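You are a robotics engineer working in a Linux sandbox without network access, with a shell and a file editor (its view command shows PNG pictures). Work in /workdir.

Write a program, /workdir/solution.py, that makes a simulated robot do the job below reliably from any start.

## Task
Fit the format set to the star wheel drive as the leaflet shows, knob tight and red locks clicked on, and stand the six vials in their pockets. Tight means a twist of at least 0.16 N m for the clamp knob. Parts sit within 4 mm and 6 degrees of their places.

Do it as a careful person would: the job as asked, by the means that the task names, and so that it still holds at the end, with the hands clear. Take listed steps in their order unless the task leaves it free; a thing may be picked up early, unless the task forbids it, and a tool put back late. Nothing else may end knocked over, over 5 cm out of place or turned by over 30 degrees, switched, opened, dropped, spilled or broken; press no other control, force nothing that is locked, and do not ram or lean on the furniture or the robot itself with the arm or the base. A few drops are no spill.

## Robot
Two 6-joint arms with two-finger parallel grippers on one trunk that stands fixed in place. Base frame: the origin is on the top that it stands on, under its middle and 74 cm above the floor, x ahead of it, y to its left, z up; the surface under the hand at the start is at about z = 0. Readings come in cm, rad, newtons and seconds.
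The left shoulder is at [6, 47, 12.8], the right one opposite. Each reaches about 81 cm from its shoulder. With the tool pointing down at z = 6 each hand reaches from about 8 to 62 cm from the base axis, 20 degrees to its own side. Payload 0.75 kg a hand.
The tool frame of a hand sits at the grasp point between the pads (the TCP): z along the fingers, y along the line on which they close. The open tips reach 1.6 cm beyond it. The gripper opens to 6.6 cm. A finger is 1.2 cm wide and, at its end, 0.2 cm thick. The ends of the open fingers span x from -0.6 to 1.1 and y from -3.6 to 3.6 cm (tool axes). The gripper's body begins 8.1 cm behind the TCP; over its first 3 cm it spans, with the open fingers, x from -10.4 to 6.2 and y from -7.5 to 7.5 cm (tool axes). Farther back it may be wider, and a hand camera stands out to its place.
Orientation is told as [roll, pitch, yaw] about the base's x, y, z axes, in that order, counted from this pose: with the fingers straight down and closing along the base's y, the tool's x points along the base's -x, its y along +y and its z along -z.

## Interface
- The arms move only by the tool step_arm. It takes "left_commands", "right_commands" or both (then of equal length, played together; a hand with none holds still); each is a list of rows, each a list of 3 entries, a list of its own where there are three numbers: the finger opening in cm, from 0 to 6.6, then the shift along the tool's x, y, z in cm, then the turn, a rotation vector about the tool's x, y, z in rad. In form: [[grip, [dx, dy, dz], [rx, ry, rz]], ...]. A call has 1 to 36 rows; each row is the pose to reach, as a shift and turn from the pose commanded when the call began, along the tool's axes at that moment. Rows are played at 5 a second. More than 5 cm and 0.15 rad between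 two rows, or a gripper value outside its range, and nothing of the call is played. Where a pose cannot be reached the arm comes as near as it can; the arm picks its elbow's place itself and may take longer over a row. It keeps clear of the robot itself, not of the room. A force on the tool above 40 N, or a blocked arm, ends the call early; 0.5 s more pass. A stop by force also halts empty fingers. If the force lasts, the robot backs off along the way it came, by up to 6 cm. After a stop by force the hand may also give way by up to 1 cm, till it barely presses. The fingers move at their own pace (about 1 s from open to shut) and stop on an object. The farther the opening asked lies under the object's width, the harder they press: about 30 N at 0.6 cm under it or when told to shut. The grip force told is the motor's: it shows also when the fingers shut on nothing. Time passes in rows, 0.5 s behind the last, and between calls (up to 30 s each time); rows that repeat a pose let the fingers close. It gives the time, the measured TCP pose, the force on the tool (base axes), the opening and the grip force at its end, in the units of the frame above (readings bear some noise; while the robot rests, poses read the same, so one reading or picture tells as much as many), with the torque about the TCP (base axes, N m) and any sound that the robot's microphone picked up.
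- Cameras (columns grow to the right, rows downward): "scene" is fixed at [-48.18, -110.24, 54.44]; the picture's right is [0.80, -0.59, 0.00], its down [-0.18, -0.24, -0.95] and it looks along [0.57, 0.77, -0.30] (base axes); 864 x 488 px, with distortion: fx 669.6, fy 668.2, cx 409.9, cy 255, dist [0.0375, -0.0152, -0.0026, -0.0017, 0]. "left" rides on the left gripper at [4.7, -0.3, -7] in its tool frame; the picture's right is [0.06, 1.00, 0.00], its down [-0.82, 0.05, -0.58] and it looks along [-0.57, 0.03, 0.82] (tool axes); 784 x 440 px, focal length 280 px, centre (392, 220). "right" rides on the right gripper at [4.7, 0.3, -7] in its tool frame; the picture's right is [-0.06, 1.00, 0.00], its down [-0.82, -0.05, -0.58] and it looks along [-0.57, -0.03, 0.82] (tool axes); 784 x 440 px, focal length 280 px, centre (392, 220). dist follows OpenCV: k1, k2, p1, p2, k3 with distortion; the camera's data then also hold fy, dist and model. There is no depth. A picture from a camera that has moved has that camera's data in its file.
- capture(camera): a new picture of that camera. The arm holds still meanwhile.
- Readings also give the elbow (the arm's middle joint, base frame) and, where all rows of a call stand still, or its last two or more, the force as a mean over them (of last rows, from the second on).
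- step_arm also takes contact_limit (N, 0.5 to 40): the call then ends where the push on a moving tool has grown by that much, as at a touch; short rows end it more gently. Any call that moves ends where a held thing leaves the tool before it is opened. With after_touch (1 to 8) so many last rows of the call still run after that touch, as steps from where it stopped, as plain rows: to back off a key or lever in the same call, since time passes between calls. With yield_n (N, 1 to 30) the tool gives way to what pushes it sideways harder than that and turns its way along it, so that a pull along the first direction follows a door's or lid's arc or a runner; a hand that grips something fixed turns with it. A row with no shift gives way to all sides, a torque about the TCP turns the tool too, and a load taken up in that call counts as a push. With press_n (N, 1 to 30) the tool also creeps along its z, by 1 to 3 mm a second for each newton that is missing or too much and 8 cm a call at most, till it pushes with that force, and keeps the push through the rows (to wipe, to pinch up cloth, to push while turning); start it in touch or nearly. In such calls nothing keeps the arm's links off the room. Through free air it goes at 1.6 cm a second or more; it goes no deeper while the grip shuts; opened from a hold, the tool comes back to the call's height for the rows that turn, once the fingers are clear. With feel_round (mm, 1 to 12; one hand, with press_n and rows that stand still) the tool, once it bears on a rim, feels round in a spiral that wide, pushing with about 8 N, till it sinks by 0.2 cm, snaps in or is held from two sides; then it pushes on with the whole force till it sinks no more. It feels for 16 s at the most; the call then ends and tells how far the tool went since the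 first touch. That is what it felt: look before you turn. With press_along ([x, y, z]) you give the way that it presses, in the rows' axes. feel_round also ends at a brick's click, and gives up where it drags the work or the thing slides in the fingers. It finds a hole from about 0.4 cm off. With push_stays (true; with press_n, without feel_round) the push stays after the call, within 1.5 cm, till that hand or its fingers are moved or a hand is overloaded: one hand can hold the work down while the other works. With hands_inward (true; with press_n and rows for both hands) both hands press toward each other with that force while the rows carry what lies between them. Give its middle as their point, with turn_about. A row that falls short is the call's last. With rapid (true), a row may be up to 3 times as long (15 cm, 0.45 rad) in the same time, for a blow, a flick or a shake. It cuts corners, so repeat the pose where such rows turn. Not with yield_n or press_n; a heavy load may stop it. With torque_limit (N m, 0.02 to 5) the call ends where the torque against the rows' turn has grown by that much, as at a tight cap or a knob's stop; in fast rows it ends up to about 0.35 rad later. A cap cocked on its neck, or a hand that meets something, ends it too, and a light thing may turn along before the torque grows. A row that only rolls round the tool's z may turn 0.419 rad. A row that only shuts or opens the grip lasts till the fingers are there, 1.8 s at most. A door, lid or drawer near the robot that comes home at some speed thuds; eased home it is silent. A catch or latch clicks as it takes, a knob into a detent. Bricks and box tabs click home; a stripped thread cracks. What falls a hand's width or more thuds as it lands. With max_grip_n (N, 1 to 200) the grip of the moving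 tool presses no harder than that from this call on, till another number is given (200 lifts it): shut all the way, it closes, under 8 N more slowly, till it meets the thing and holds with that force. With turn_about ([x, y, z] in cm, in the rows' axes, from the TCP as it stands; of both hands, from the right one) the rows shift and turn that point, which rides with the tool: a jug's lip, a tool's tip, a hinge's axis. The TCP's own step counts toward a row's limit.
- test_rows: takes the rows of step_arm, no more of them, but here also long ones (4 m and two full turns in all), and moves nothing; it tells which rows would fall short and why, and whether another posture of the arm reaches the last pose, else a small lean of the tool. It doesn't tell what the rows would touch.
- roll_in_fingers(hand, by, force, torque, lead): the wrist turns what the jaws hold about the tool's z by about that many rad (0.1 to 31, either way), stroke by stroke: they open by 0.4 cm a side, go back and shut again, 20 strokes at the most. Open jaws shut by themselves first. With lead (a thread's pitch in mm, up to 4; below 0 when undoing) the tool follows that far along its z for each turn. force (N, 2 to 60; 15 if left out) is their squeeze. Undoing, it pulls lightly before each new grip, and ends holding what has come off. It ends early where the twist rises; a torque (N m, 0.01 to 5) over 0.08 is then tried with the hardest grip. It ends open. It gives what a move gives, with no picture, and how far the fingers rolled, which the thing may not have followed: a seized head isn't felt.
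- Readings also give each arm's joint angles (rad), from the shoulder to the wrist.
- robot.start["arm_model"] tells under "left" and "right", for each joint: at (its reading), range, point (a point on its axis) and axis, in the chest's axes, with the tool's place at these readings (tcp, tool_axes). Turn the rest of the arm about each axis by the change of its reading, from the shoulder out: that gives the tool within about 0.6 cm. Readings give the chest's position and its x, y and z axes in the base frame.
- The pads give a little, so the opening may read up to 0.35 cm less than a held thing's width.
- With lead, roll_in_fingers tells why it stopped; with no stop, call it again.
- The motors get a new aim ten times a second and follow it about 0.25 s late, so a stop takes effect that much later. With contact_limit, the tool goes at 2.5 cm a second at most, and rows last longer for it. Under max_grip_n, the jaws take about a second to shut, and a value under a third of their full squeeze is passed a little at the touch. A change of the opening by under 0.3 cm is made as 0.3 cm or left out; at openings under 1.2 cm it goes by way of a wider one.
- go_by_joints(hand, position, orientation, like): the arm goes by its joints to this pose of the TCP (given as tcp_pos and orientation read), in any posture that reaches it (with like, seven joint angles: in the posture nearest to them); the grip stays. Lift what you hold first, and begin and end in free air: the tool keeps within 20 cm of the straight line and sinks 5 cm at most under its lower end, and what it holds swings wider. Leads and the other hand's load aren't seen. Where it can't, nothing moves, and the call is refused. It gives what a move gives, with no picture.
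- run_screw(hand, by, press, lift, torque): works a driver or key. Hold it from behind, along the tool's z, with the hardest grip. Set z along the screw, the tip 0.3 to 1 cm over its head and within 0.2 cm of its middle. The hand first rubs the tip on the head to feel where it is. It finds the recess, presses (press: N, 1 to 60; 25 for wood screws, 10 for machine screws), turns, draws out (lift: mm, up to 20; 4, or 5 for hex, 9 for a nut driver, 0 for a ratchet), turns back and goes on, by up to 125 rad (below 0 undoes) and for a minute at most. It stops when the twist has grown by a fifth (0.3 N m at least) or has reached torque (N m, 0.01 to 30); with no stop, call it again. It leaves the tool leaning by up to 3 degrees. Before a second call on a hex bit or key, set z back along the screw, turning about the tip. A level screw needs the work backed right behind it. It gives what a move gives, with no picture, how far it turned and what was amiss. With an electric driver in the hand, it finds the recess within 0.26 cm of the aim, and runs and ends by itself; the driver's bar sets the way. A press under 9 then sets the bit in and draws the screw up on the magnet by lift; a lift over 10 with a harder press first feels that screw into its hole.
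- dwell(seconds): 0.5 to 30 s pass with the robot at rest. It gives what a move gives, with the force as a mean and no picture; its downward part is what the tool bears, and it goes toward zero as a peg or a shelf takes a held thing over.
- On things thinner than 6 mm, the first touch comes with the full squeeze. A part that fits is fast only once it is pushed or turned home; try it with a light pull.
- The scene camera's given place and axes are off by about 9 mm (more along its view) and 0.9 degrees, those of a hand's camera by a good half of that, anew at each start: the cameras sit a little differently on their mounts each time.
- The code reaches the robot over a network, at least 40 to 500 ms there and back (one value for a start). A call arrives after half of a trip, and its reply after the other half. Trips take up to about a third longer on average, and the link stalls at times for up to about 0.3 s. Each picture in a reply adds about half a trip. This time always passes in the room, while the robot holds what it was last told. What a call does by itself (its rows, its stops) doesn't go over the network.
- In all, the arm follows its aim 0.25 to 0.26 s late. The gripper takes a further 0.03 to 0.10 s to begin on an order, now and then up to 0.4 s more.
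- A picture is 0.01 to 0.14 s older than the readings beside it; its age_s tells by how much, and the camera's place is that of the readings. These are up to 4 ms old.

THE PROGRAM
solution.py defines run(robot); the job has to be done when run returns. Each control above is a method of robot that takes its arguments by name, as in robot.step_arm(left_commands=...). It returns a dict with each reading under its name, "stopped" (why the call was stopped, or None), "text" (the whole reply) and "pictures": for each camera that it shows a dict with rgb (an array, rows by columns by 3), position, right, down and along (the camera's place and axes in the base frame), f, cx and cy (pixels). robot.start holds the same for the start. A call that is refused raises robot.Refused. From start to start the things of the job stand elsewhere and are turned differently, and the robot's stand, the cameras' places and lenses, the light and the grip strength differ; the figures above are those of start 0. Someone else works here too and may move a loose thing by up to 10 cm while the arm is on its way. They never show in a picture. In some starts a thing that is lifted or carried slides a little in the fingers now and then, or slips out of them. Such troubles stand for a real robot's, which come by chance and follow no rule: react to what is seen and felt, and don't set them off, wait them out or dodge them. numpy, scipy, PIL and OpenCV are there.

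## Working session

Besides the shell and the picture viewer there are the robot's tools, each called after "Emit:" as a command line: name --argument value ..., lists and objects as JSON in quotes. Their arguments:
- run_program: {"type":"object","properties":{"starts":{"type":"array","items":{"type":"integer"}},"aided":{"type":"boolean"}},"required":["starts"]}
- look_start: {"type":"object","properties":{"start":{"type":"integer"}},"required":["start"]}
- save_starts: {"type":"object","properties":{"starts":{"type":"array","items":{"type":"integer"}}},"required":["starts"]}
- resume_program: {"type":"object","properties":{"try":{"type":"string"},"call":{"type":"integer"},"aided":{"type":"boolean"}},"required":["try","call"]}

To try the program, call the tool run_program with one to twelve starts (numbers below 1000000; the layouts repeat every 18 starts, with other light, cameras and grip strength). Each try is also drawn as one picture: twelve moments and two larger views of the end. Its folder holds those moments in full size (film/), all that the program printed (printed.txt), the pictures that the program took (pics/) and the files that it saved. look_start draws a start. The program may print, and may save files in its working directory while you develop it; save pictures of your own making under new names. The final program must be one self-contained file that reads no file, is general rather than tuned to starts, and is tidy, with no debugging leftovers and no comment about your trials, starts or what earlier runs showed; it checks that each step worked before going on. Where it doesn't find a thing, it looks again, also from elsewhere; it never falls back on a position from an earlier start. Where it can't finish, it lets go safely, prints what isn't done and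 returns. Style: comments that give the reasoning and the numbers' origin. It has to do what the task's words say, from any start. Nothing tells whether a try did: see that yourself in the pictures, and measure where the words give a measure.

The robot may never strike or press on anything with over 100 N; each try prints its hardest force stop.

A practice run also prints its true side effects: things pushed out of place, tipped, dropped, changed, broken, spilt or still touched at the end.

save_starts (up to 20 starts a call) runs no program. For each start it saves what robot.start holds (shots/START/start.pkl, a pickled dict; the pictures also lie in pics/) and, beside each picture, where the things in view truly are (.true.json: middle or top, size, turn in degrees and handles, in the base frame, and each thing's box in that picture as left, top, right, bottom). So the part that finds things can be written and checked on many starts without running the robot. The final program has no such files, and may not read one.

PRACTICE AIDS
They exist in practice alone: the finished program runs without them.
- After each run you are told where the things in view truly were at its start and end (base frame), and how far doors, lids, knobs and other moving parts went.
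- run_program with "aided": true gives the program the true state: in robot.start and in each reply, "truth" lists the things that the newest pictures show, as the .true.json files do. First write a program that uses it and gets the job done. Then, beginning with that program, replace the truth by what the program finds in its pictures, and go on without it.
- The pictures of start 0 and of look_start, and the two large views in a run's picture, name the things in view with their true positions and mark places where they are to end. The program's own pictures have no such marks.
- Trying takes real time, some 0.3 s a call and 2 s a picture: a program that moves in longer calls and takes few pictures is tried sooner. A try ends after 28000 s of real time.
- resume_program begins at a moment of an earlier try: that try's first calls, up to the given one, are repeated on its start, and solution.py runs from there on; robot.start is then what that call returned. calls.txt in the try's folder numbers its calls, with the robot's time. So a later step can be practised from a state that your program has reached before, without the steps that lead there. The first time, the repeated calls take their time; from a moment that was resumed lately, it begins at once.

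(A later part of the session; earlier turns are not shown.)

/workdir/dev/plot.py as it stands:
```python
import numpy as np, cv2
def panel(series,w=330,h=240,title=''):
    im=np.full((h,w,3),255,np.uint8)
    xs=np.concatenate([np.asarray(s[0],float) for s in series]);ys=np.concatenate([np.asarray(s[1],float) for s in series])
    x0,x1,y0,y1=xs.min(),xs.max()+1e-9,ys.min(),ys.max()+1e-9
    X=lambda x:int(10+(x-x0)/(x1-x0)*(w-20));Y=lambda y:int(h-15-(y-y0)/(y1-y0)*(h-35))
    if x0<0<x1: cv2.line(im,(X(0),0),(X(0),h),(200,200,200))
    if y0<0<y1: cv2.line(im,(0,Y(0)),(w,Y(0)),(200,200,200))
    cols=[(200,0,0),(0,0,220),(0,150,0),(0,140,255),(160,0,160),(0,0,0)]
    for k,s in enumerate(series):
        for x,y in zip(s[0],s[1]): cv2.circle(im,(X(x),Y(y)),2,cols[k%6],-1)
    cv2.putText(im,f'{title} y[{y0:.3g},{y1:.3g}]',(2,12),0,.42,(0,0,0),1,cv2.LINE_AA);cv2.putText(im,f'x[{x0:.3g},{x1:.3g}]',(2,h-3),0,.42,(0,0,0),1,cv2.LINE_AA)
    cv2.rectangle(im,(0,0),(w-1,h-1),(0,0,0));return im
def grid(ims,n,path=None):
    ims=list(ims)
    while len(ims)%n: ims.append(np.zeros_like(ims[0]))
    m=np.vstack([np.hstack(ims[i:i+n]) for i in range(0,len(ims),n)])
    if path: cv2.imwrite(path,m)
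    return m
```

```bash
cd /workdir && cat src/m_job.py
```

```text
# ---------------------------------------------------------------- the job

TIGHT = 0.26         # N m over the free run: the 0.16 that is asked, and the 0.1 that the wrist's friction may hide
VIAL_TOP = 8.6       # the hand looks for a part from over the highest loose thing, a standing vial


class Job(Cell):
    def __init__(self, robot):
        super().__init__(robot)
        self.seats = []

    # -- handling a part

    def take(self, move, least):
        """Looks at the part from close by, and shuts the fingers on it if it is still where the plan has it.

        least is the score that it must have in that picture.
        """
        arm, thing, planned = move.arm, move.thing, move.thing.X
        self.travel(arm, stand_off(arm, self.bench.bodies(), planned @ move.grasp, VIAL_TOP), opening=OPEN)
        view = arm.look()
        update(self.bench, [view], thing.kind, least)
        if thing.kind is not VIAL:
            # Only a vial is tall enough to be knocked over, should it have been moved into the hand's way.
            update(self.bench, [view], VIAL)
        step, T = gap(thing.X, planned), thing.X @ move.grasp
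        if thing.lost or norm(step[:3]) > 1.5 or norm(step[3:]) > 0.3:
            raise Trouble('it is not where it was')
        if clearances(self.bench.bodies(without=thing), T, hand_points(move.opening)).min() < -0.3:
            raise Trouble('something is in the way now')
        arm.set_grip(move.opening)
        if arm.is_barred([withdrawn(T, 2), T, withdrawn(T, 4), lifted(withdrawn(T, 4), 6)]):
            arm.barred.append(T)
            raise Trouble("the robot's own body is in the way")
        # A long move may end 6 mm off. So the fingertips halt just over the part, and a short one goes on from there.
        hover = apply(thing.X, thing.kind.skin)[:, 2].max() + 0.8 - apply(T, UP * FINGER_TIP)[2]
        self.travel(arm, withdrawn(T, hover))
        if self.seen_at(arm.look(), thing, 0.3) is None:
            thing.lost = True
            raise Trouble('it is no longer under the hand')
        arm.move(T, 0.8)
        if arm.tool[2, 3] > T[2, 3] + 0.8:
            thing.lost = True
            raise Trouble('the fingers met something')
        arm.width = move.width
        if arm.set_grip(0)['stopped'] or not arm.grips:
            arm.set_grip(move.opening)
            thing.lost = True
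            raise Trouble('the fingers missed it')
        # The fingers draw the part to their middle.
        arm.load, arm.hold = thing, pose([0, -(inv(arm.tool) @ T)[1, 3], 0]) @ inv(arm.tool) @ thing.X

    def check_hold(self, arm):
        """Measures how the part sits in the fingers; it may have slid, or turned about the pads."""
        kind, view = arm.load.kind, arm.look()
        if not arm.grips:
            raise Trouble('it has slipped out of the fingers')
        pad = pose([0.3, 0, FINGER_TIP - kind.depth])
        spins = np.linspace(-0.12, 0.12, 5) * (4 if kind is KNOB else 1) if kind.period else [0]
        turned = [pad @ pose(R=ry(pitch)) @ inv(pad) @ arm.hold @ pose(R=rz(spin))
                  for pitch in np.arange(-0.5, 0.51, 0.1) for spin in spins]
        poses = [view.tool @ pose([x, 0, z]) @ H
                 for x in np.arange(-1, 1.1, 0.2) for z in np.arange(-0.8, 1.3, 0.2) for H in turned]
        sigma = [0.2, 0.1, 0.2, 0.02, 0.1, 0.03]
        screens = self.bench.screens(without=arm.load)
        fits = [Fit([view], kind.model, X, sigma, screens, axes=view.tool[:3, :3])
                for X in [view.tool @ arm.hold, *best_places(view, kind.model, poses, 3, 5)]]
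        # As a rule it hasn't moved, so another place has to fit clearly better.
        fit = max(fits, key=lambda fit: fit.quality + 0.04 * (fit is fits[0]))
        if fit.quality < 0.35:
            raise Trouble('it is not to be seen in the fingers')
        arm.hold = inv(view.tool) @ fit.X
        return view

    def back_off(self, arm):
        self.travel(arm, stand_off(arm, self.bench.bodies(), arm.tool, SAFE_HEIGHT), rise=3.5)

    def let_go(self, arm, X, opening):
        """Leaves the part at X, and backs off to where the camera sees it."""
        arm.set_grip(opening)
        arm.load.X, arm.load = X, None
        self.back_off(arm)
        arm.set_grip(OPEN)

    def put_down(self, arm, X):
        """Sets the part down at X with a light touch."""
        # A guide that is held off its middle stays low, so that its far end can't swing down far.
        height = 1.5 if norm(inv(arm.hold)[:2, 3]) > 3 else 3
        self.travel(arm, withdrawn(X @ inv(arm.hold), height), rise=height + 1)
        with contextlib.suppress(Trouble):
            self.check_hold(arm)
        if not arm.grips:
            raise Trouble('it has slipped out of the fingers')
        arm.move(withdrawn(X @ inv(arm.hold), 1), 1.5)
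        arm.sink(lifted(X, -0.3) @ inv(arm.hold), 0.5)
        self.let_go(arm, X, min(arm.width + 1.1, OPEN))

    def free_hand(self):
        """After trouble: puts back what the hand still holds, or notes where it fell, and lifts the hand."""
        arm = self.out
        if arm.load and arm.grips:
            with contextlib.suppress(Trouble):
                return self.put_down(arm, arm.load.X)
        if arm.load and arm.grips:
            return self.put_down(arm, Planner(self.arms, self.bench, arm.load).spare_place(arm))
        if arm.load:
            arm.load.X, arm.load.lost = lifted(arm.held, -arm.load.kind.lowest(arm.held)[2]), True
            arm.load = None
        if arm.grip == 0:
            arm.set_grip(min(arm.opening + 1.1, OPEN))
        if apply(arm.tool, UP * FINGER_TIP)[2] < VIAL_TOP - 1:
            self.back_off(arm)

    # -- fitting a part

    def aim(self, view, seat, goal):
        """The goal, set right by what this very picture shows of the plate.

        A vial goes by the upper wheel instead, as the wheels have 3 degrees of play on the shaft.
        """
        arm, drive, wheel = view.arm, self.bench.drive, self.seats[2].thing if seat.kind is VIAL else None
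        model, X = (WHEEL.model, wheel.X) if wheel else (PLATE, drive)
        screens = [(t.kind.solid, t.X) for t in self.bench.things if t.fitted and t is not wheel]
        fit = Fit([view], model, X, [0.1, 0.1, 0.03, 0.002, 0.002, 0.03 if wheel else 0.004],
                  screens + [(seat.kind.solid, view.tool @ arm.hold)], spreads=(5, 4, 3, 2, 1.5, 1))
        if fit.quality < 0.5:
            return goal
        turn = wrap(heading(fit.X[:3, 0]) - heading(drive[:3, 0]), pi / 4)
        return pose([*fit.X[:2, 3], 0], rz(turn)) @ pose(-drive[:3, 3]) @ goal

    def descend(self, arm, seat, goal):
        """Lowers the part a cm at a time, so that it never presses with much over 5 N; where it catches, it is rubbed in."""
        twist = 0.02 * (seat.kind in (WHEEL, GUIDE))
        bottom = goal[2, 3] + {LOCK: 0.1, VIAL: -0.2}.get(seat.kind, -0.4)     # a lock only touches its catch
        while arm.grips:
            before = arm.held[2, 3]
            aim = max(min(before - 1, seat.mouth - 0.6), bottom)
            arm.sink(lifted(goal, aim - goal[2, 3]) @ inv(arm.hold), 0.4)
            caught = min(before, seat.mouth) - 0.3
            for reach, rows in ((0.2, 18), (0.35, 36)):
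                if arm.held[2, 3] > caught and not self.is_down(arm, seat):
                    arm.rub(goal, reach, rows, twist)
            if arm.held[2, 3] > caught or aim == bottom and self.is_down(arm, seat):
                return

    @staticmethod
    def is_down(arm, seat):
        """Heights are good to 0.25 cm. A lock stops 0.5 cm short until it is pressed, and the knob enters by only 0.5."""
        return arm.held[2, 3] < seat.X[2, 3] + {LOCK: 0.9, KNOB: 0.3}.get(seat.kind, 0.5)

    def insert(self, arm, seat, goal):
        """Brings the held part down into its seat. Where it stays up, it is lifted, measured and aimed anew."""
        def over(height):
            return lifted(goal, height - goal[2, 3]) @ inv(arm.hold)

        entered = norm(gap(arm.held, goal)[:2]) < 0.4 and arm.held[2, 3] < seat.mouth - 0.3
        for attempt in range(3):
            if attempt:
                arm.relax()
                arm.move(lifted(arm.tool, seat.top + 1.5 - arm.held[2, 3]), 1.5)
            elif not entered:
                self.travel(arm, over(seat.top + 1.5), rise=4)
            if attempt or not entered:
                aimed = self.aim(self.check_hold(arm), seat, goal)
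                if not arm.reaches(over(goal[2, 3]), 59):
                    raise Trouble('it has turned too far in the fingers')
                if seat.top > seat.mouth or norm(gap(arm.held, goal)[:2]) > 0.5:
                    arm.move(lifted(aimed, seat.top + 0.8 - goal[2, 3]) @ inv(arm.hold), 1.5)
                arm.move(lifted(aimed, seat.mouth + 0.4 - goal[2, 3]) @ inv(arm.hold), 1.5)
            arm.heard = ''
            self.descend(arm, seat, goal if entered and not attempt else aimed)
            # The arm's height alone doesn't tell, as the part may have been pushed up between the fingers.
            self.check_hold(arm)
            if self.is_down(arm, seat):
                return
        arm.relax()
        arm.move(lifted(arm.tool, seat.top + 1.5 - arm.held[2, 3]), 1.5)
        raise Trouble("it doesn't go in")

    def click(self, arm, seat, goal):
        """Presses a lock home, with 2 N more at each step; it takes about 10.

        A click that falls between two calls isn't heard. So without one, the lock is drawn off and put on anew.
        """
        for attempt in range(3):
            if attempt:
                arm.relax()
                arm.move(lifted(arm.tool, 3), 1.0)
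                self.insert(arm, seat, goal)
            upright = pose(arm.held[:3, 3], spun_like(goal, arm.held)[:3, :3])
            for force in range(4, 21, 2):
                if 'snap' in arm.heard or arm.glide(arm.bearing_down(upright, force), rest=2)['stopped']:
                    break
            if 'snap' in arm.heard:
                return True
        return False

    @staticmethod
    def true_up(arm, goal):
        """On its way down a vial may push the wheels round in their play, by 3.5 mm; this pulls them back."""
        for _ in range(4):
            if norm(gap(arm.held, goal)[:2]) > 0.15:
                arm.move(lifted(goal, 0.1) @ inv(arm.hold), 0.4)

    @staticmethod
    def screw(move, X):
        """Turns the knob at X on, stroke by stroke, until the twist says that it is tight.

        Six turns lie between the thread's start and the washer. The fingers go back by whole sixths of a
        turn, so that they meet the lobes alike each time.
        """
        arm, free = move.arm, []
        # The wrist turns only about the tool's own axis, so a knob that has slid in the fingers is taken anew.
        centred = norm(apply(arm.hold, [[0, 0, 0], [0, 0, KNOB.height]])[:, :2], axis=1).max() < 0.25
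        for stroke in range(14):
            if stroke or not centred or arm.q[5] > 1.0:
                arm.set_grip(move.opening)
                arm.roll(-pi / 3 * ((arm.q[5] + 2.98) // (pi / 3)), 0.4)
                T = spun_like(X, arm.tool @ inv(move.grasp)) @ move.grasp
                if norm(gap(arm.tool, T)[:3]) > 0.25:
                    arm.move(T, 0.5)
                arm.set_grip(0)
                if not arm.grips:
                    break
            begin = arm.q[5]
            stopped = arm.roll(2.3 - begin, 0.25, torque_limit=0.12)['stopped']
            if not stopped:
                free.append(arm.twist)
            # A stop by torque springs back, so the last bit goes in small steps that don't stop.
            running = np.median(free) if free else 0.1
            for step in range(20):
                if arm.q[5] > 2.9 or not (stopped and step < 5 or arm.twist > running + 0.05):
                    break
                arm.roll(0.06, 0.06)
                if arm.twist > running + TIGHT:
                    return True
            X = lifted(X, max(-KNOB_PITCH * (arm.q[5] - begin) / (2 * pi), KNOB_HOME - X[2, 3]))
        return False

    def fit(self, move, seat):
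        """Brings the part that the hand has taken into its seat, makes it fast, lets go and checks that it sits."""
        arm, thing, goal, fast = move.arm, move.thing, move.goal, True
        self.insert(arm, seat, goal)
        if seat.kind is LOCK:
            fast = self.click(arm, seat, goal)
        if seat.kind is VIAL:
            self.true_up(arm, goal)
        if seat.kind is KNOB:
            # From now on the knob hangs on its thread and must not be lifted.
            thing.X, arm.load = lifted(spun_like(goal, arm.held), min(arm.held[2, 3] - KNOB_START, 0)), None
            fast = self.screw(move, thing.X)
            arm.load, goal = thing, lifted(goal, KNOB_HOME - KNOB_START)
        self.let_go(arm, goal, move.opening)
        X = self.seen_at(arm.look(), thing)
        thing.lost = X is None
        if thing.lost:
            raise Trouble('it is not in its seat')
        # The task allows 4 mm and 6 degrees.
        thing.X, step = X, gap(X, goal)
        if norm(step[:2]) > 0.33 or abs(step[2]) > 0.4 or lean_of(X) > 0.1:
            raise Trouble("it doesn't sit as it should")
        if not fast:
            raise Trouble("it isn't fast")
        # Only the turn about its axis is free; the rest is known better from the seat.
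        thing.X, thing.fitted, seat.thing = spun_like(goal, X), True, thing

    def seen_at(self, view, thing, least=0.4):
        """A part's pose as the picture shows it, or None if it isn't about where it was left."""
        kind, screens = thing.kind, self.bench.screens(without=thing)
        spins = np.arange(0, pi / 3, 0.15) if kind is KNOB else [0]
        fit = max((Fit([view], kind.model, thing.X @ pose(R=rz(spin)), [0.1, 0.1, 0.15, 0.015, 0.015, 0.05], screens)
                   for spin in spins), key=lambda fit: fit.quality * (fit.count > 20))
        return fit.X if fit.quality > least else None

    # -- the order of things

    def next_move(self, seat, whim):
        """The next move toward filling a seat, and whether it is the last one."""
        def aside(thing, shunned=()):
            own_seat = next(s for s in self.seats if s.kind is thing.kind and not s.thing)
            return Planner(self.arms, self.bench, thing, whim, shunned).stopover(own_seat)

        loose = [t for t in self.bench.loose() if not t.lost]
        in_the_way = [t for t in loose if self.bench.in_the_way(t)]
        move = cheapest(aside(t) for t in in_the_way if t.kind is not seat.kind)
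        if move:
            return move, False
        things = [t for t in in_the_way if t.kind is seat.kind] or [t for t in loose if t.kind is seat.kind]
        if not things:
            raise Trouble('it is not to be found')
        direct = cheapest(Planner(self.arms, self.bench, t, whim).to_seat(seat) for t in things)
        if direct and direct.cost < 10 + 2 * whim:
            return direct, True
        # Setting a part down on the way costs time, but both moves may then be easy ones.
        move = cheapest(aside(t) for t in things)
        if direct and (not move or direct.cost < move.cost + 3):
            return direct, True
        # Where the fingers can't get at a part, a neighbour makes room.
        neighbours = [t for t in loose if t not in things and min(norm(t.middle - u.middle) for u in things) < HAND_SPAN]
        neighbours.sort(key=lambda t: min(norm(t.middle - u.middle) for u in things))
        move = move or next(filter(None, (aside(t, things) for t in neighbours)), None)
        if not move:
            # It may have been seen wrongly, so it is sought anew.
            for thing in things:
                thing.lost = True
            raise Trouble('no hand can get at it')
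        return move, False

    def fill(self, seat):
        """Fits a part into the seat, by way of as many stopovers and new tries as it takes, within reason."""
        troubles = 0
        for _ in range(20):
            try:
                self.free_hand()
                for kind in KINDS:
                    # A lost part of another kind is sought once, as it may now stand in the way.
                    if any(t.lost and (kind is seat.kind or not t.sought) for t in self.bench.loose(kind)):
                        self.search(kind)
                move, last = self.next_move(seat, troubles // 2 * 2)
                self.take(move, SURE if troubles < 2 else LIKELY)
                if last:
                    return self.fit(move, seat)
                self.put_down(move.arm, move.goal)
            except Trouble as trouble:
                print(f'{seat.kind.name}: {trouble}')
                troubles += 1
                if troubles == 10:
                    break
        raise Trouble(f'the {seat.kind.name} could not be fitted')

    def do(self):
        self.survey()
        self.seats = seats_on(self.bench.drive)
        for seat in self.seats:
            self.fill(seat)

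    def finish(self):
        """Empties the hand, takes it to its rest and tells what is left undone."""
        if self.out:
            for step in (self.free_hand, self.free_hand, lambda: self.travel(self.out, self.rest_pose(self.out), opening=OPEN)):
                with contextlib.suppress(Trouble):
                    step()
        left = [seat.kind.name for seat in self.seats if not seat.thing] if self.seats else ['everything']
        print('not done: ' + ', '.join(left) if left else 'the format set is fitted')


def run(robot):
    job = Job(robot)
    try:
        job.do()
    except (Trouble, robot.Refused, ValueError) as trouble:
        print(f'giving up: {trouble}')
    job.finish()
```

```bash
cd /workdir && ls runs/034_start304/pics | tail -8; ls runs/034_start306/pics | tail -6; awk '{print $4}' runs/034_start301/calls.txt | sort | uniq -c; grep -v -E "step_arm$|capture$" runs/034_start301/calls.txt | head -40; cat dev/rep.py
```

```text
627_right.json
627_right.png
635_right.json
635_right.png
642_right.json
642_right.png
651_right.json
651_right.png
594_right.json
594_right.png
605_right.json
605_right.png
611_right.json
611_right.png
    130 capture
    482 step_arm
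     22 test_rows
70 201.1 s test_rows
89 231.6 s test_rows
99 245.2 s test_rows
126 282.3 s test_rows
153 320.3 s test_rows
177 354.6 s test_rows
201 396.8 s test_rows
221 438.9 s test_rows
293 586.0 s test_rows
318 634.3 s test_rows
337 660.3 s test_rows
362 702.6 s test_rows
386 737.7 s test_rows
410 776.6 s test_rows
434 810.5 s test_rows
460 854.3 s test_rows
484 890.7 s test_rows
509 924.6 s test_rows
536 967.1 s test_rows
561 1006.3 s test_rows
587 1044.3 s test_rows
612 1078.4 s test_rows
"""offline replay of an untraced run: calibration + survey from its pictures"""
from lib import *
import os
class Tape:
    def __init__(s,run,start):
        s.dir=f'/workdir/runs/{run:03d}_start{start}'
        s.start=pickle.load(open(f'/workdir/shots/{start}/start.pkl','rb'))
        s.files=[f for f in sorted(glob.glob(s.dir+'/pics/*.png'),key=lambda f:int(f.split('/')[-1].split('_')[0])) if '/000_' not in f]
        s.calls=[int(l.split()[0]) for l in open(s.dir+'/calls.txt') if 'capture' in l]; s.k=0
    def pic(s,k):
        f=s.files[k]; p=json.load(open(f[:-3]+'json')); p['rgb']=cv2.imread(f)[:,:,::-1]; return f.split('_')[-1][:-4],p
    def capture(s,camera):
        h,p=s.pic(s.k); assert h==camera,(s.k,h,camera); s.k+=1; return dict(pictures={h:p})
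def replay(run,start):
    cache=f'/tmp/rep_{run}_{start}.pkl'; T=Tape(run,start); job=Job(T); job.tape=T
    for a in job.arms: a.follow=lambda p:None; a.swing=lambda a,b:[]
    job.travel=lambda *a,**k:None
    b=job.bench
    if os.path.exists(cache):
        S=pickle.load(open(cache,'rb')); job.calibration.place,b.board,b.leaflet=S[:3]; job.nsurvey=S[5]
        for a,(e,g) in zip(job.arms,S[3]): a.errors,a.grey=e,g
        for t,(X,l) in zip(b.things,S[4]): t.X,t.lost=X,l
    else:
        job.survey(); job.nsurvey=T.k
        pickle.dump((job.calibration.place,b.board,b.leaflet,[(a.errors,a.grey) for a in job.arms],[(t.X,t.lost) for t in b.things],T.k),open(cache,'wb'))
    job.seats=seats_on(b.drive)
    return job
def view_at(job,call=None,k=None,opening=6.6):
    T=job.tape; T.k=T.calls.index(call) if k is None else k; a=job.arms[T.pic(T.k)[0]=='right']; a.opening=opening; return a.look()
```

```bash
cd /workdir && python3 - <<'E'
import cv2,glob,numpy as np
ims=[]
for s in (304,306):
    fs=sorted(glob.glob(f'runs/034_start{s}/pics/*_*.png'),key=lambda f:int(f.split('/')[-1].split('_')[0]))
    ims.append(cv2.imread(fs[-1])); print(fs[-1])
cv2.imwrite('/tmp/last.png',np.vstack(ims))
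E
awk 'NR>1{ if ($1!=p+1) print "gap before", $0; } {p=$1}' runs/034_start301/calls.txt; sed -n 335,440p runs/034_start301/calls.txt | tr '\n' ';'
```

```text
runs/034_start304/pics/651_right.png
runs/034_start306/pics/611_right.png
335 658.9 s step_arm;336 660.2 s step_arm;337 660.3 s test_rows;338 662.3 s step_arm;339 662.4 s capture;340 664.1 s step_arm;341 665.1 s step_arm;342 666.1 s step_arm;343 669.7 s step_arm;344 669.8 s capture;345 671.5 s step_arm;346 672.9 s step_arm;347 674.2 s step_arm;348 675.4 s step_arm;349 676.4 s step_arm;350 676.5 s capture;351 678.2 s step_arm;352 679.2 s step_arm;353 681.4 s step_arm;354 682.4 s step_arm;355 683.5 s step_arm;356 683.6 s capture;357 692.4 s step_arm;358 699.2 s step_arm;359 699.3 s capture;360 701.3 s step_arm;361 702.5 s step_arm;362 702.6 s test_rows;363 704.4 s step_arm;364 704.5 s capture;365 706.1 s step_arm;366 707.1 s step_arm;367 708.1 s step_arm;368 713.8 s step_arm;369 713.8 s capture;370 715.2 s step_arm;371 716.5 s step_arm;372 717.3 s step_arm;373 717.4 s capture;374 719.1 s step_arm;375 720.5 s step_arm;376 721.7 s step_arm;377 722.7 s step_arm;378 724.9 s step_arm;379 725.9 s step_arm;380 727.0 s step_arm;381 727.1 s capture;382 734.4 s step_arm;383 734.4 s capture;384 736.4 s step_arm;385 737.6 s step_arm;386 737.7 s test_rows;387 739.5 s step_arm;388 739.5 s capture;389 741.4 s step_arm;390 742.4 s step_arm;391 743.4 s step_arm;392 746.8 s step_arm;393 746.9 s capture;394 748.2 s step_arm;395 749.6 s step_arm;396 750.4 s step_arm;397 750.5 s capture;398 752.3 s step_arm;399 753.3 s step_arm;400 754.3 s step_arm;401 756.5 s step_arm;402 757.5 s step_arm;403 758.6 s step_arm;404 758.7 s capture;405 766.5 s step_arm;406 772.6 s step_arm;407 772.6 s capture;408 775.3 s step_arm;409 776.5 s step_arm;410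 776.6 s test_rows;411 778.4 s step_arm;412 778.5 s capture;413 780.1 s step_arm;414 781.1 s step_arm;415 782.2 s step_arm;416 785.6 s step_arm;417 785.7 s capture;418 787.1 s step_arm;419 788.5 s step_arm;420 792.7 s step_arm;421 793.6 s step_arm;422 793.7 s capture;423 796.3 s step_arm;424 797.3 s step_arm;425 798.3 s step_arm;426 800.5 s step_arm;427 801.5 s step_arm;428 802.6 s step_arm;429 802.7 s capture;430 807.3 s step_arm;431 807.3 s capture;432 809.3 s step_arm;433 810.5 s step_arm;434 810.5 s test_rows;435 812.5 s step_arm;436 812.6 s capture;437 814.3 s step_arm;438 815.5 s step_arm;439 816.5 s step_arm;440 824.2 s step_arm;
```

View /tmp/last.png

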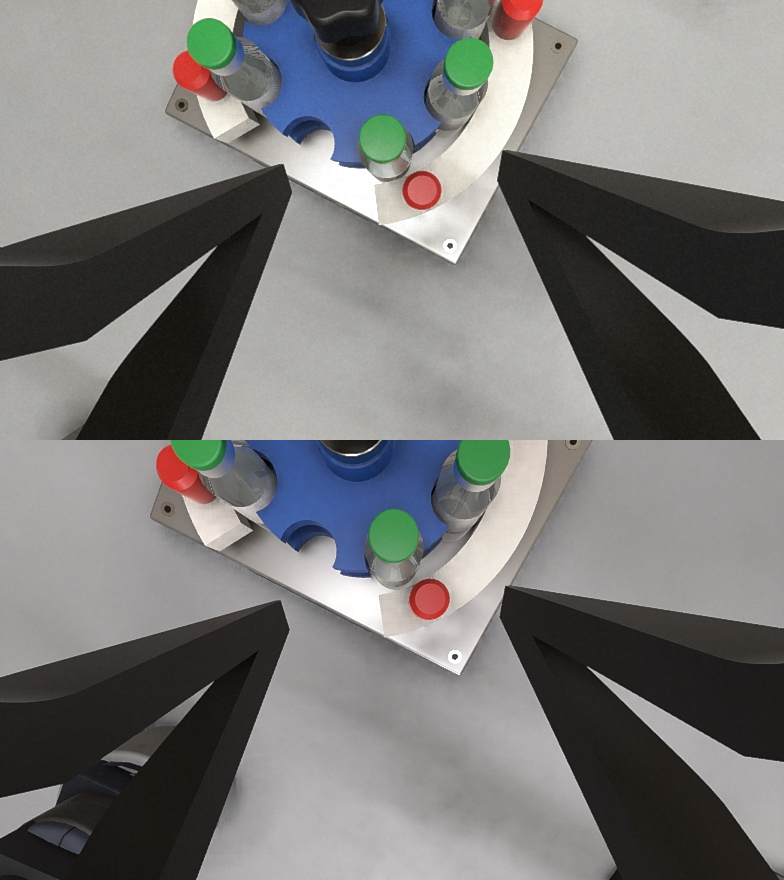

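```bash
cd /workdir && sed -n 433,490p runs/034_start301/calls.txt | tr '\n' ';'; echo; ls runs/034_start301/pics | grep png | awk -F_ '$1>440 && $1<540' | tr '\n' ' '; python3 - <<'E'
import cv2,glob,numpy as np
rows=[]
for s in (304,306):
    fs=sorted(glob.glob(f'runs/034_start{s}/pics/*_*.png'),key=lambda f:int(f.split('/')[-1].split('_')[0]))
    ims=[cv2.resize(cv2.imread(f),(588,330),interpolation=cv2.INTER_AREA) for f in (fs[-3],fs[-6],fs[-11],fs[-16])]
    rows+= [np.hstack(ims[:2]),np.hstack(ims[2:])]
cv2.imwrite('/tmp/last.png',np.vstack(rows))
E
```

```text
433 810.5 s step_arm;434 810.5 s test_rows;435 812.5 s step_arm;436 812.6 s capture;437 814.3 s step_arm;438 815.5 s step_arm;439 816.5 s step_arm;440 824.2 s step_arm;441 824.3 s capture;442 825.6 s step_arm;443 827.0 s step_arm;444 831.2 s step_arm;445 832.2 s step_arm;446 832.3 s capture;447 839.1 s step_arm;448 839.2 s capture;449 840.3 s step_arm;450 842.2 s step_arm;451 843.3 s step_arm;452 844.3 s step_arm;453 846.9 s step_arm;454 847.9 s step_arm;455 849.1 s step_arm;456 851.2 s step_arm;457 851.2 s capture;458 853.0 s step_arm;459 854.2 s step_arm;460 854.3 s test_rows;461 856.3 s step_arm;462 856.4 s capture;463 858.2 s step_arm;464 859.3 s step_arm;465 860.5 s step_arm;466 868.2 s step_arm;467 868.3 s capture;468 869.6 s step_arm;469 871.2 s step_arm;470 872.2 s step_arm;471 872.3 s capture;472 874.2 s step_arm;473 875.6 s step_arm;474 876.8 s step_arm;475 877.8 s step_arm;476 880.0 s step_arm;477 881.0 s step_arm;478 882.2 s step_arm;479 882.3 s capture;480 887.9 s step_arm;481 888.0 s capture;482 889.5 s step_arm;483 890.6 s step_arm;484 890.7 s test_rows;485 892.3 s step_arm;486 892.4 s capture;487 894.7 s step_arm;488 895.6 s step_arm;489 896.6 s step_arm;490 900.9 s step_arm;
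447_left.png 450_right.png 456_right.png 461_right.png 466_right.png 473_right.png 475_right.png 480_right.png 486_right.png 491_right.png 493_right.png 502_right.png 507_right.png 513_right.png 517_right.png 525_right.png 527_right.png 532_right.png 537_right.png 
```

View /tmp/last.png

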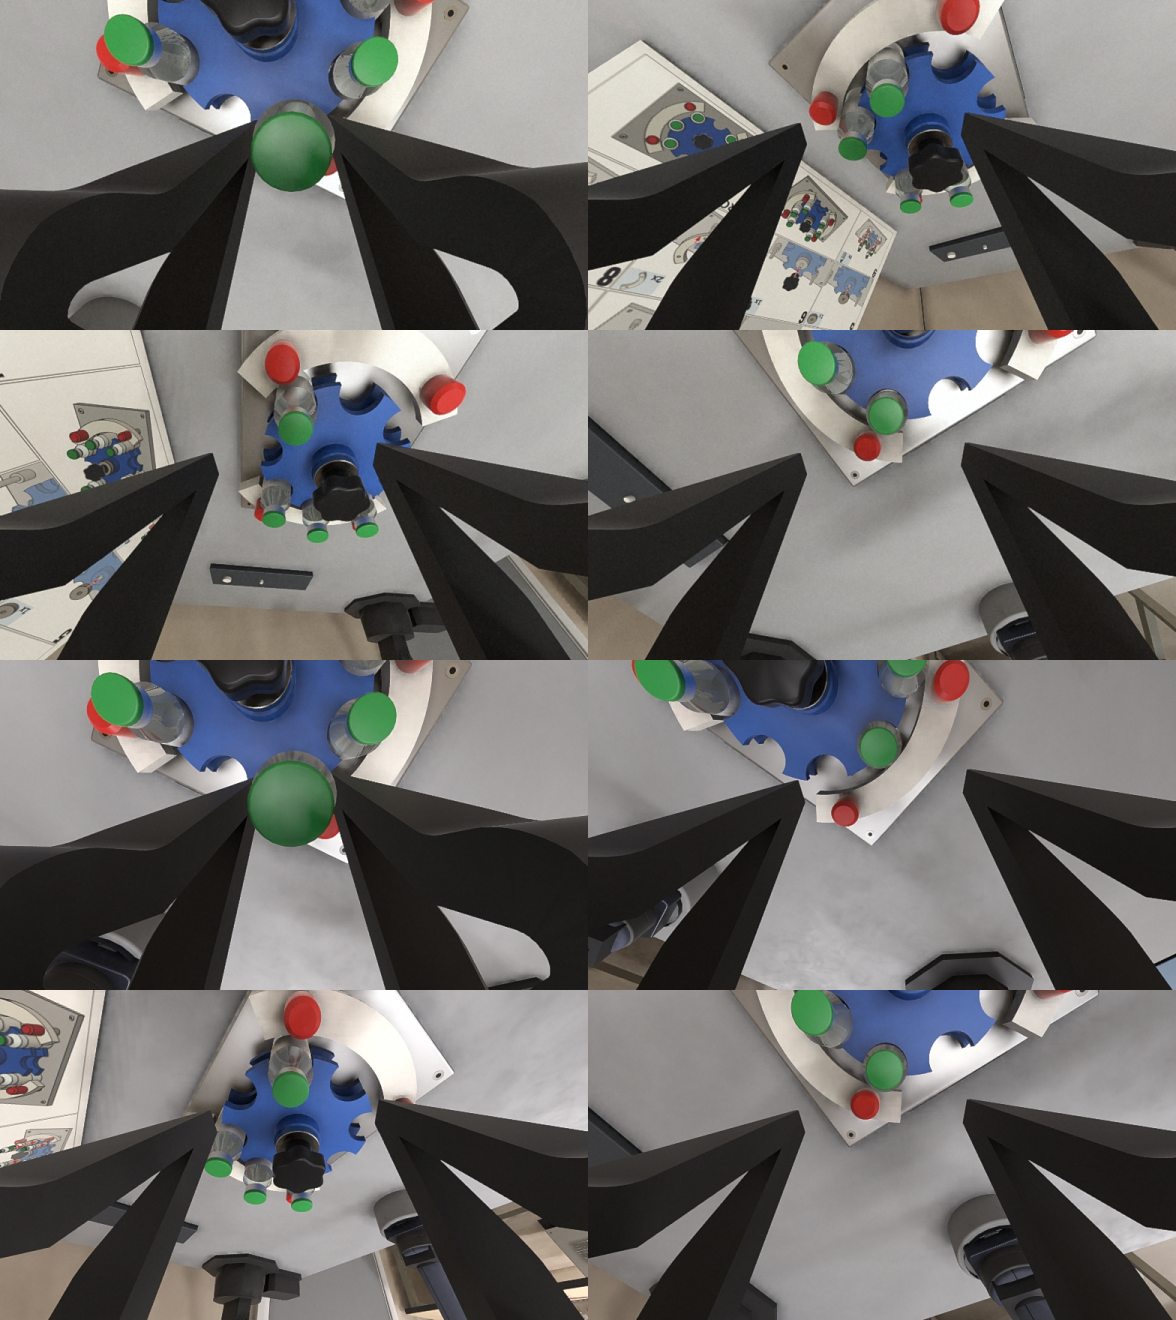

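Emit:
save_starts --starts '[301,307]'

```text
shots/301: start.pkl, pics/000_scene.true.json, pics/000_right.true.json, pics/000_left.true.json
shots/307: start.pkl, pics/000_scene.true.json, pics/000_right.true.json, pics/000_left.true.json
```

```bash
cd /workdir && cat src/a_geom.py | sed -n 1,140p; cat dev/lib.py; grep -n -v -E "step_arm$|capture$|test_rows$" runs/034_start307/calls.txt | head
```

```text
"""Fits the format set to the star wheel drive, in the leaflet's order.

The hand cameras first calibrate both arms on the drive's plate. Then each part is found by fitting a
model of its edges to their pictures, taken, measured in the fingers, lowered into its seat and looked
at once more. A step that fails raises Trouble, upon which the part is sought and fitted anew.
"""

import contextlib
import copy
import functools
import itertools

import cv2
import numpy as np
from numpy import cos, pi, sin
from numpy.linalg import inv, norm

# ---------------------------------------------------------------- geometry
# Lengths are in cm, angles in rad; a pose is a 4 x 4 matrix in the base frame.

UP = np.array([0., 0., 1.])


def rot(vector):
    return cv2.Rodrigues(np.asarray(vector, float))[0]


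def rotvec(R):
    """The rotation vector of R, exact also for the smallest turns."""
    v = np.array([R[2, 1] - R[1, 2], R[0, 2] - R[2, 0], R[1, 0] - R[0, 1]]) / 2
    s, c = norm(v), (np.trace(R) - 1) / 2
    if c < -0.9:
        return cv2.Rodrigues(np.ascontiguousarray(R))[0].ravel()
    return v if s < 1e-9 else v * np.arctan2(s, c) / s


def rx(a):
    return np.array([[1, 0, 0], [0, cos(a), -sin(a)], [0, sin(a), cos(a)]])


def ry(a):
    return np.array([[cos(a), 0, sin(a)], [0, 1, 0], [-sin(a), 0, cos(a)]])


def rz(a):
    return np.array([[cos(a), -sin(a), 0], [sin(a), cos(a), 0], [0, 0, 1]])


def pose(p=(0, 0, 0), R=None):
    T = np.eye(4)
    T[:3, 3] = p
    if R is not None:
        T[:3, :3] = R
    return T


def apply(T, points):
    return np.asarray(points, float) @ T[:3, :3].T + T[:3, 3]


def nudge(T, step):
    """T shifted by step[:3] and turned about its own origin by step[3:], in base axes."""
    return pose(T[:3, 3] + step[:3], rot(step[3:]) @ T[:3, :3])


def gap(A, B):
    """The nudge that takes B to A."""
    return np.r_[A[:3, 3] - B[:3, 3], rotvec(A[:3, :3] @ B[:3, :3].T)]


def lifted(T, height):
    return pose(UP * height) @ T


def wrap(a, period=2 * pi):
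    return (a + period / 2) % period - period / 2


def heading(v):
    return np.arctan2(v[1], v[0])


def lean_of(T):
    """The angle between a pose's z axis and straight up."""
    return np.arccos(np.clip(T[2, 2], -1, 1))


def tool_turn(yaw, tilt=0.0):
    """Tool axes with the camera looking toward yaw and the fingers raised that way by tilt."""
    return rz(yaw) @ ry(pi - tilt)


import glob,pickle,time,json
exec(''.join(open(f).read() for f in sorted(glob.glob('/workdir/src/[a-y]_*.py'))))
from plot import *
np.set_printoptions(precision=3,suppress=True,linewidth=170)
def campose(p):
    R=np.array([p['right'],p['down'],p['along']]).T; u,s,vt=np.linalg.svd(R); return pose(p['position'],u@vt)
def overlay(v,items,z=2,crop=None,size=None):
    im=cv2.resize(v.rgb[:,:,::-1],None,fx=z,fy=z,interpolation=cv2.INTER_CUBIC)
    for k,(model,X) in enumerate(items):
        E=visible_edges(model,X,v.eye); uv=v.project(apply(X,E[:,:3]))
        for p in uv[v.shows(uv)]: cv2.circle(im,tuple(np.round((p+.5)*z-.5).astype(int).tolist()),1,[(0,255,255),(255,0,255),(0,255,0)][k%3],-1)
    if crop is not None:
        c=v.project(crop)*z; w,h=size; im=cv2.getRectSubPix(im,(w,h),(float(c[0]),float(c[1])))
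    return im
def load(run,start="*"):
    d=glob.glob(f'/workdir/runs/{run:03d}_start{start}')[0]; L=pickle.load(open(d+'/log.pkl','rb')); L['dir']=d
    L['files']=[f for f in sorted(glob.glob(d+'/pics/*.png'),key=lambda f:int(f.split('/')[-1].split('_')[0])) if '/000_' not in f]; return L
def getview(L,i,camera=None):
    m=L['views'][i]; rgb=cv2.imread(L['files'][m['pic']])[:,:,::-1]
    p=L['calls'][m['call']-1][2]['pictures'][m['hand']]; v=View(dict(rgb=rgb,f=p['f'],cx=p['cx'],cy=p['cy']),m['camera']); v.block_fingers(m['tool'],m['opening']); v.tool=m['tool']; v.meta=m
    if camera is not None: v.camera=camera
    return v

class Fake:
    def __init__(s,start): s.start=start

def restore(L,k):
    """a Job as at snapshot k"""
    job=Job(Fake(L['start'])); S=L['snap'][k]; job.calibration.place=S['place']; b=job.bench; b.board,b.leaflet=S['board'],S['leaflet']
    for t,(n,X,lost,fitted) in zip(b.things,S['things']): t.X,t.lost,t.fitted=X,lost,fitted
    job.seats=seats_on(b.drive)
    for s,(X,i) in zip(job.seats,S['seats']): s.X=X; s.thing=None if i is None else b.things[i]
    for a,(e,g,lag,grip,bi) in zip(job.arms,S['arms']): a.errors,a.grey,a.lag,a.grip,a.biases=e,g,lag,grip,list(bi)
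    job.out=job.arms[S['out']=='right']; at(job,L,S['call']); return job
def at(job,L,call):
    r=next(c[2] for c in L['calls'][call-1::-1] if 'time_s' in c[2])
    for a in job.arms: a.read(r)
```

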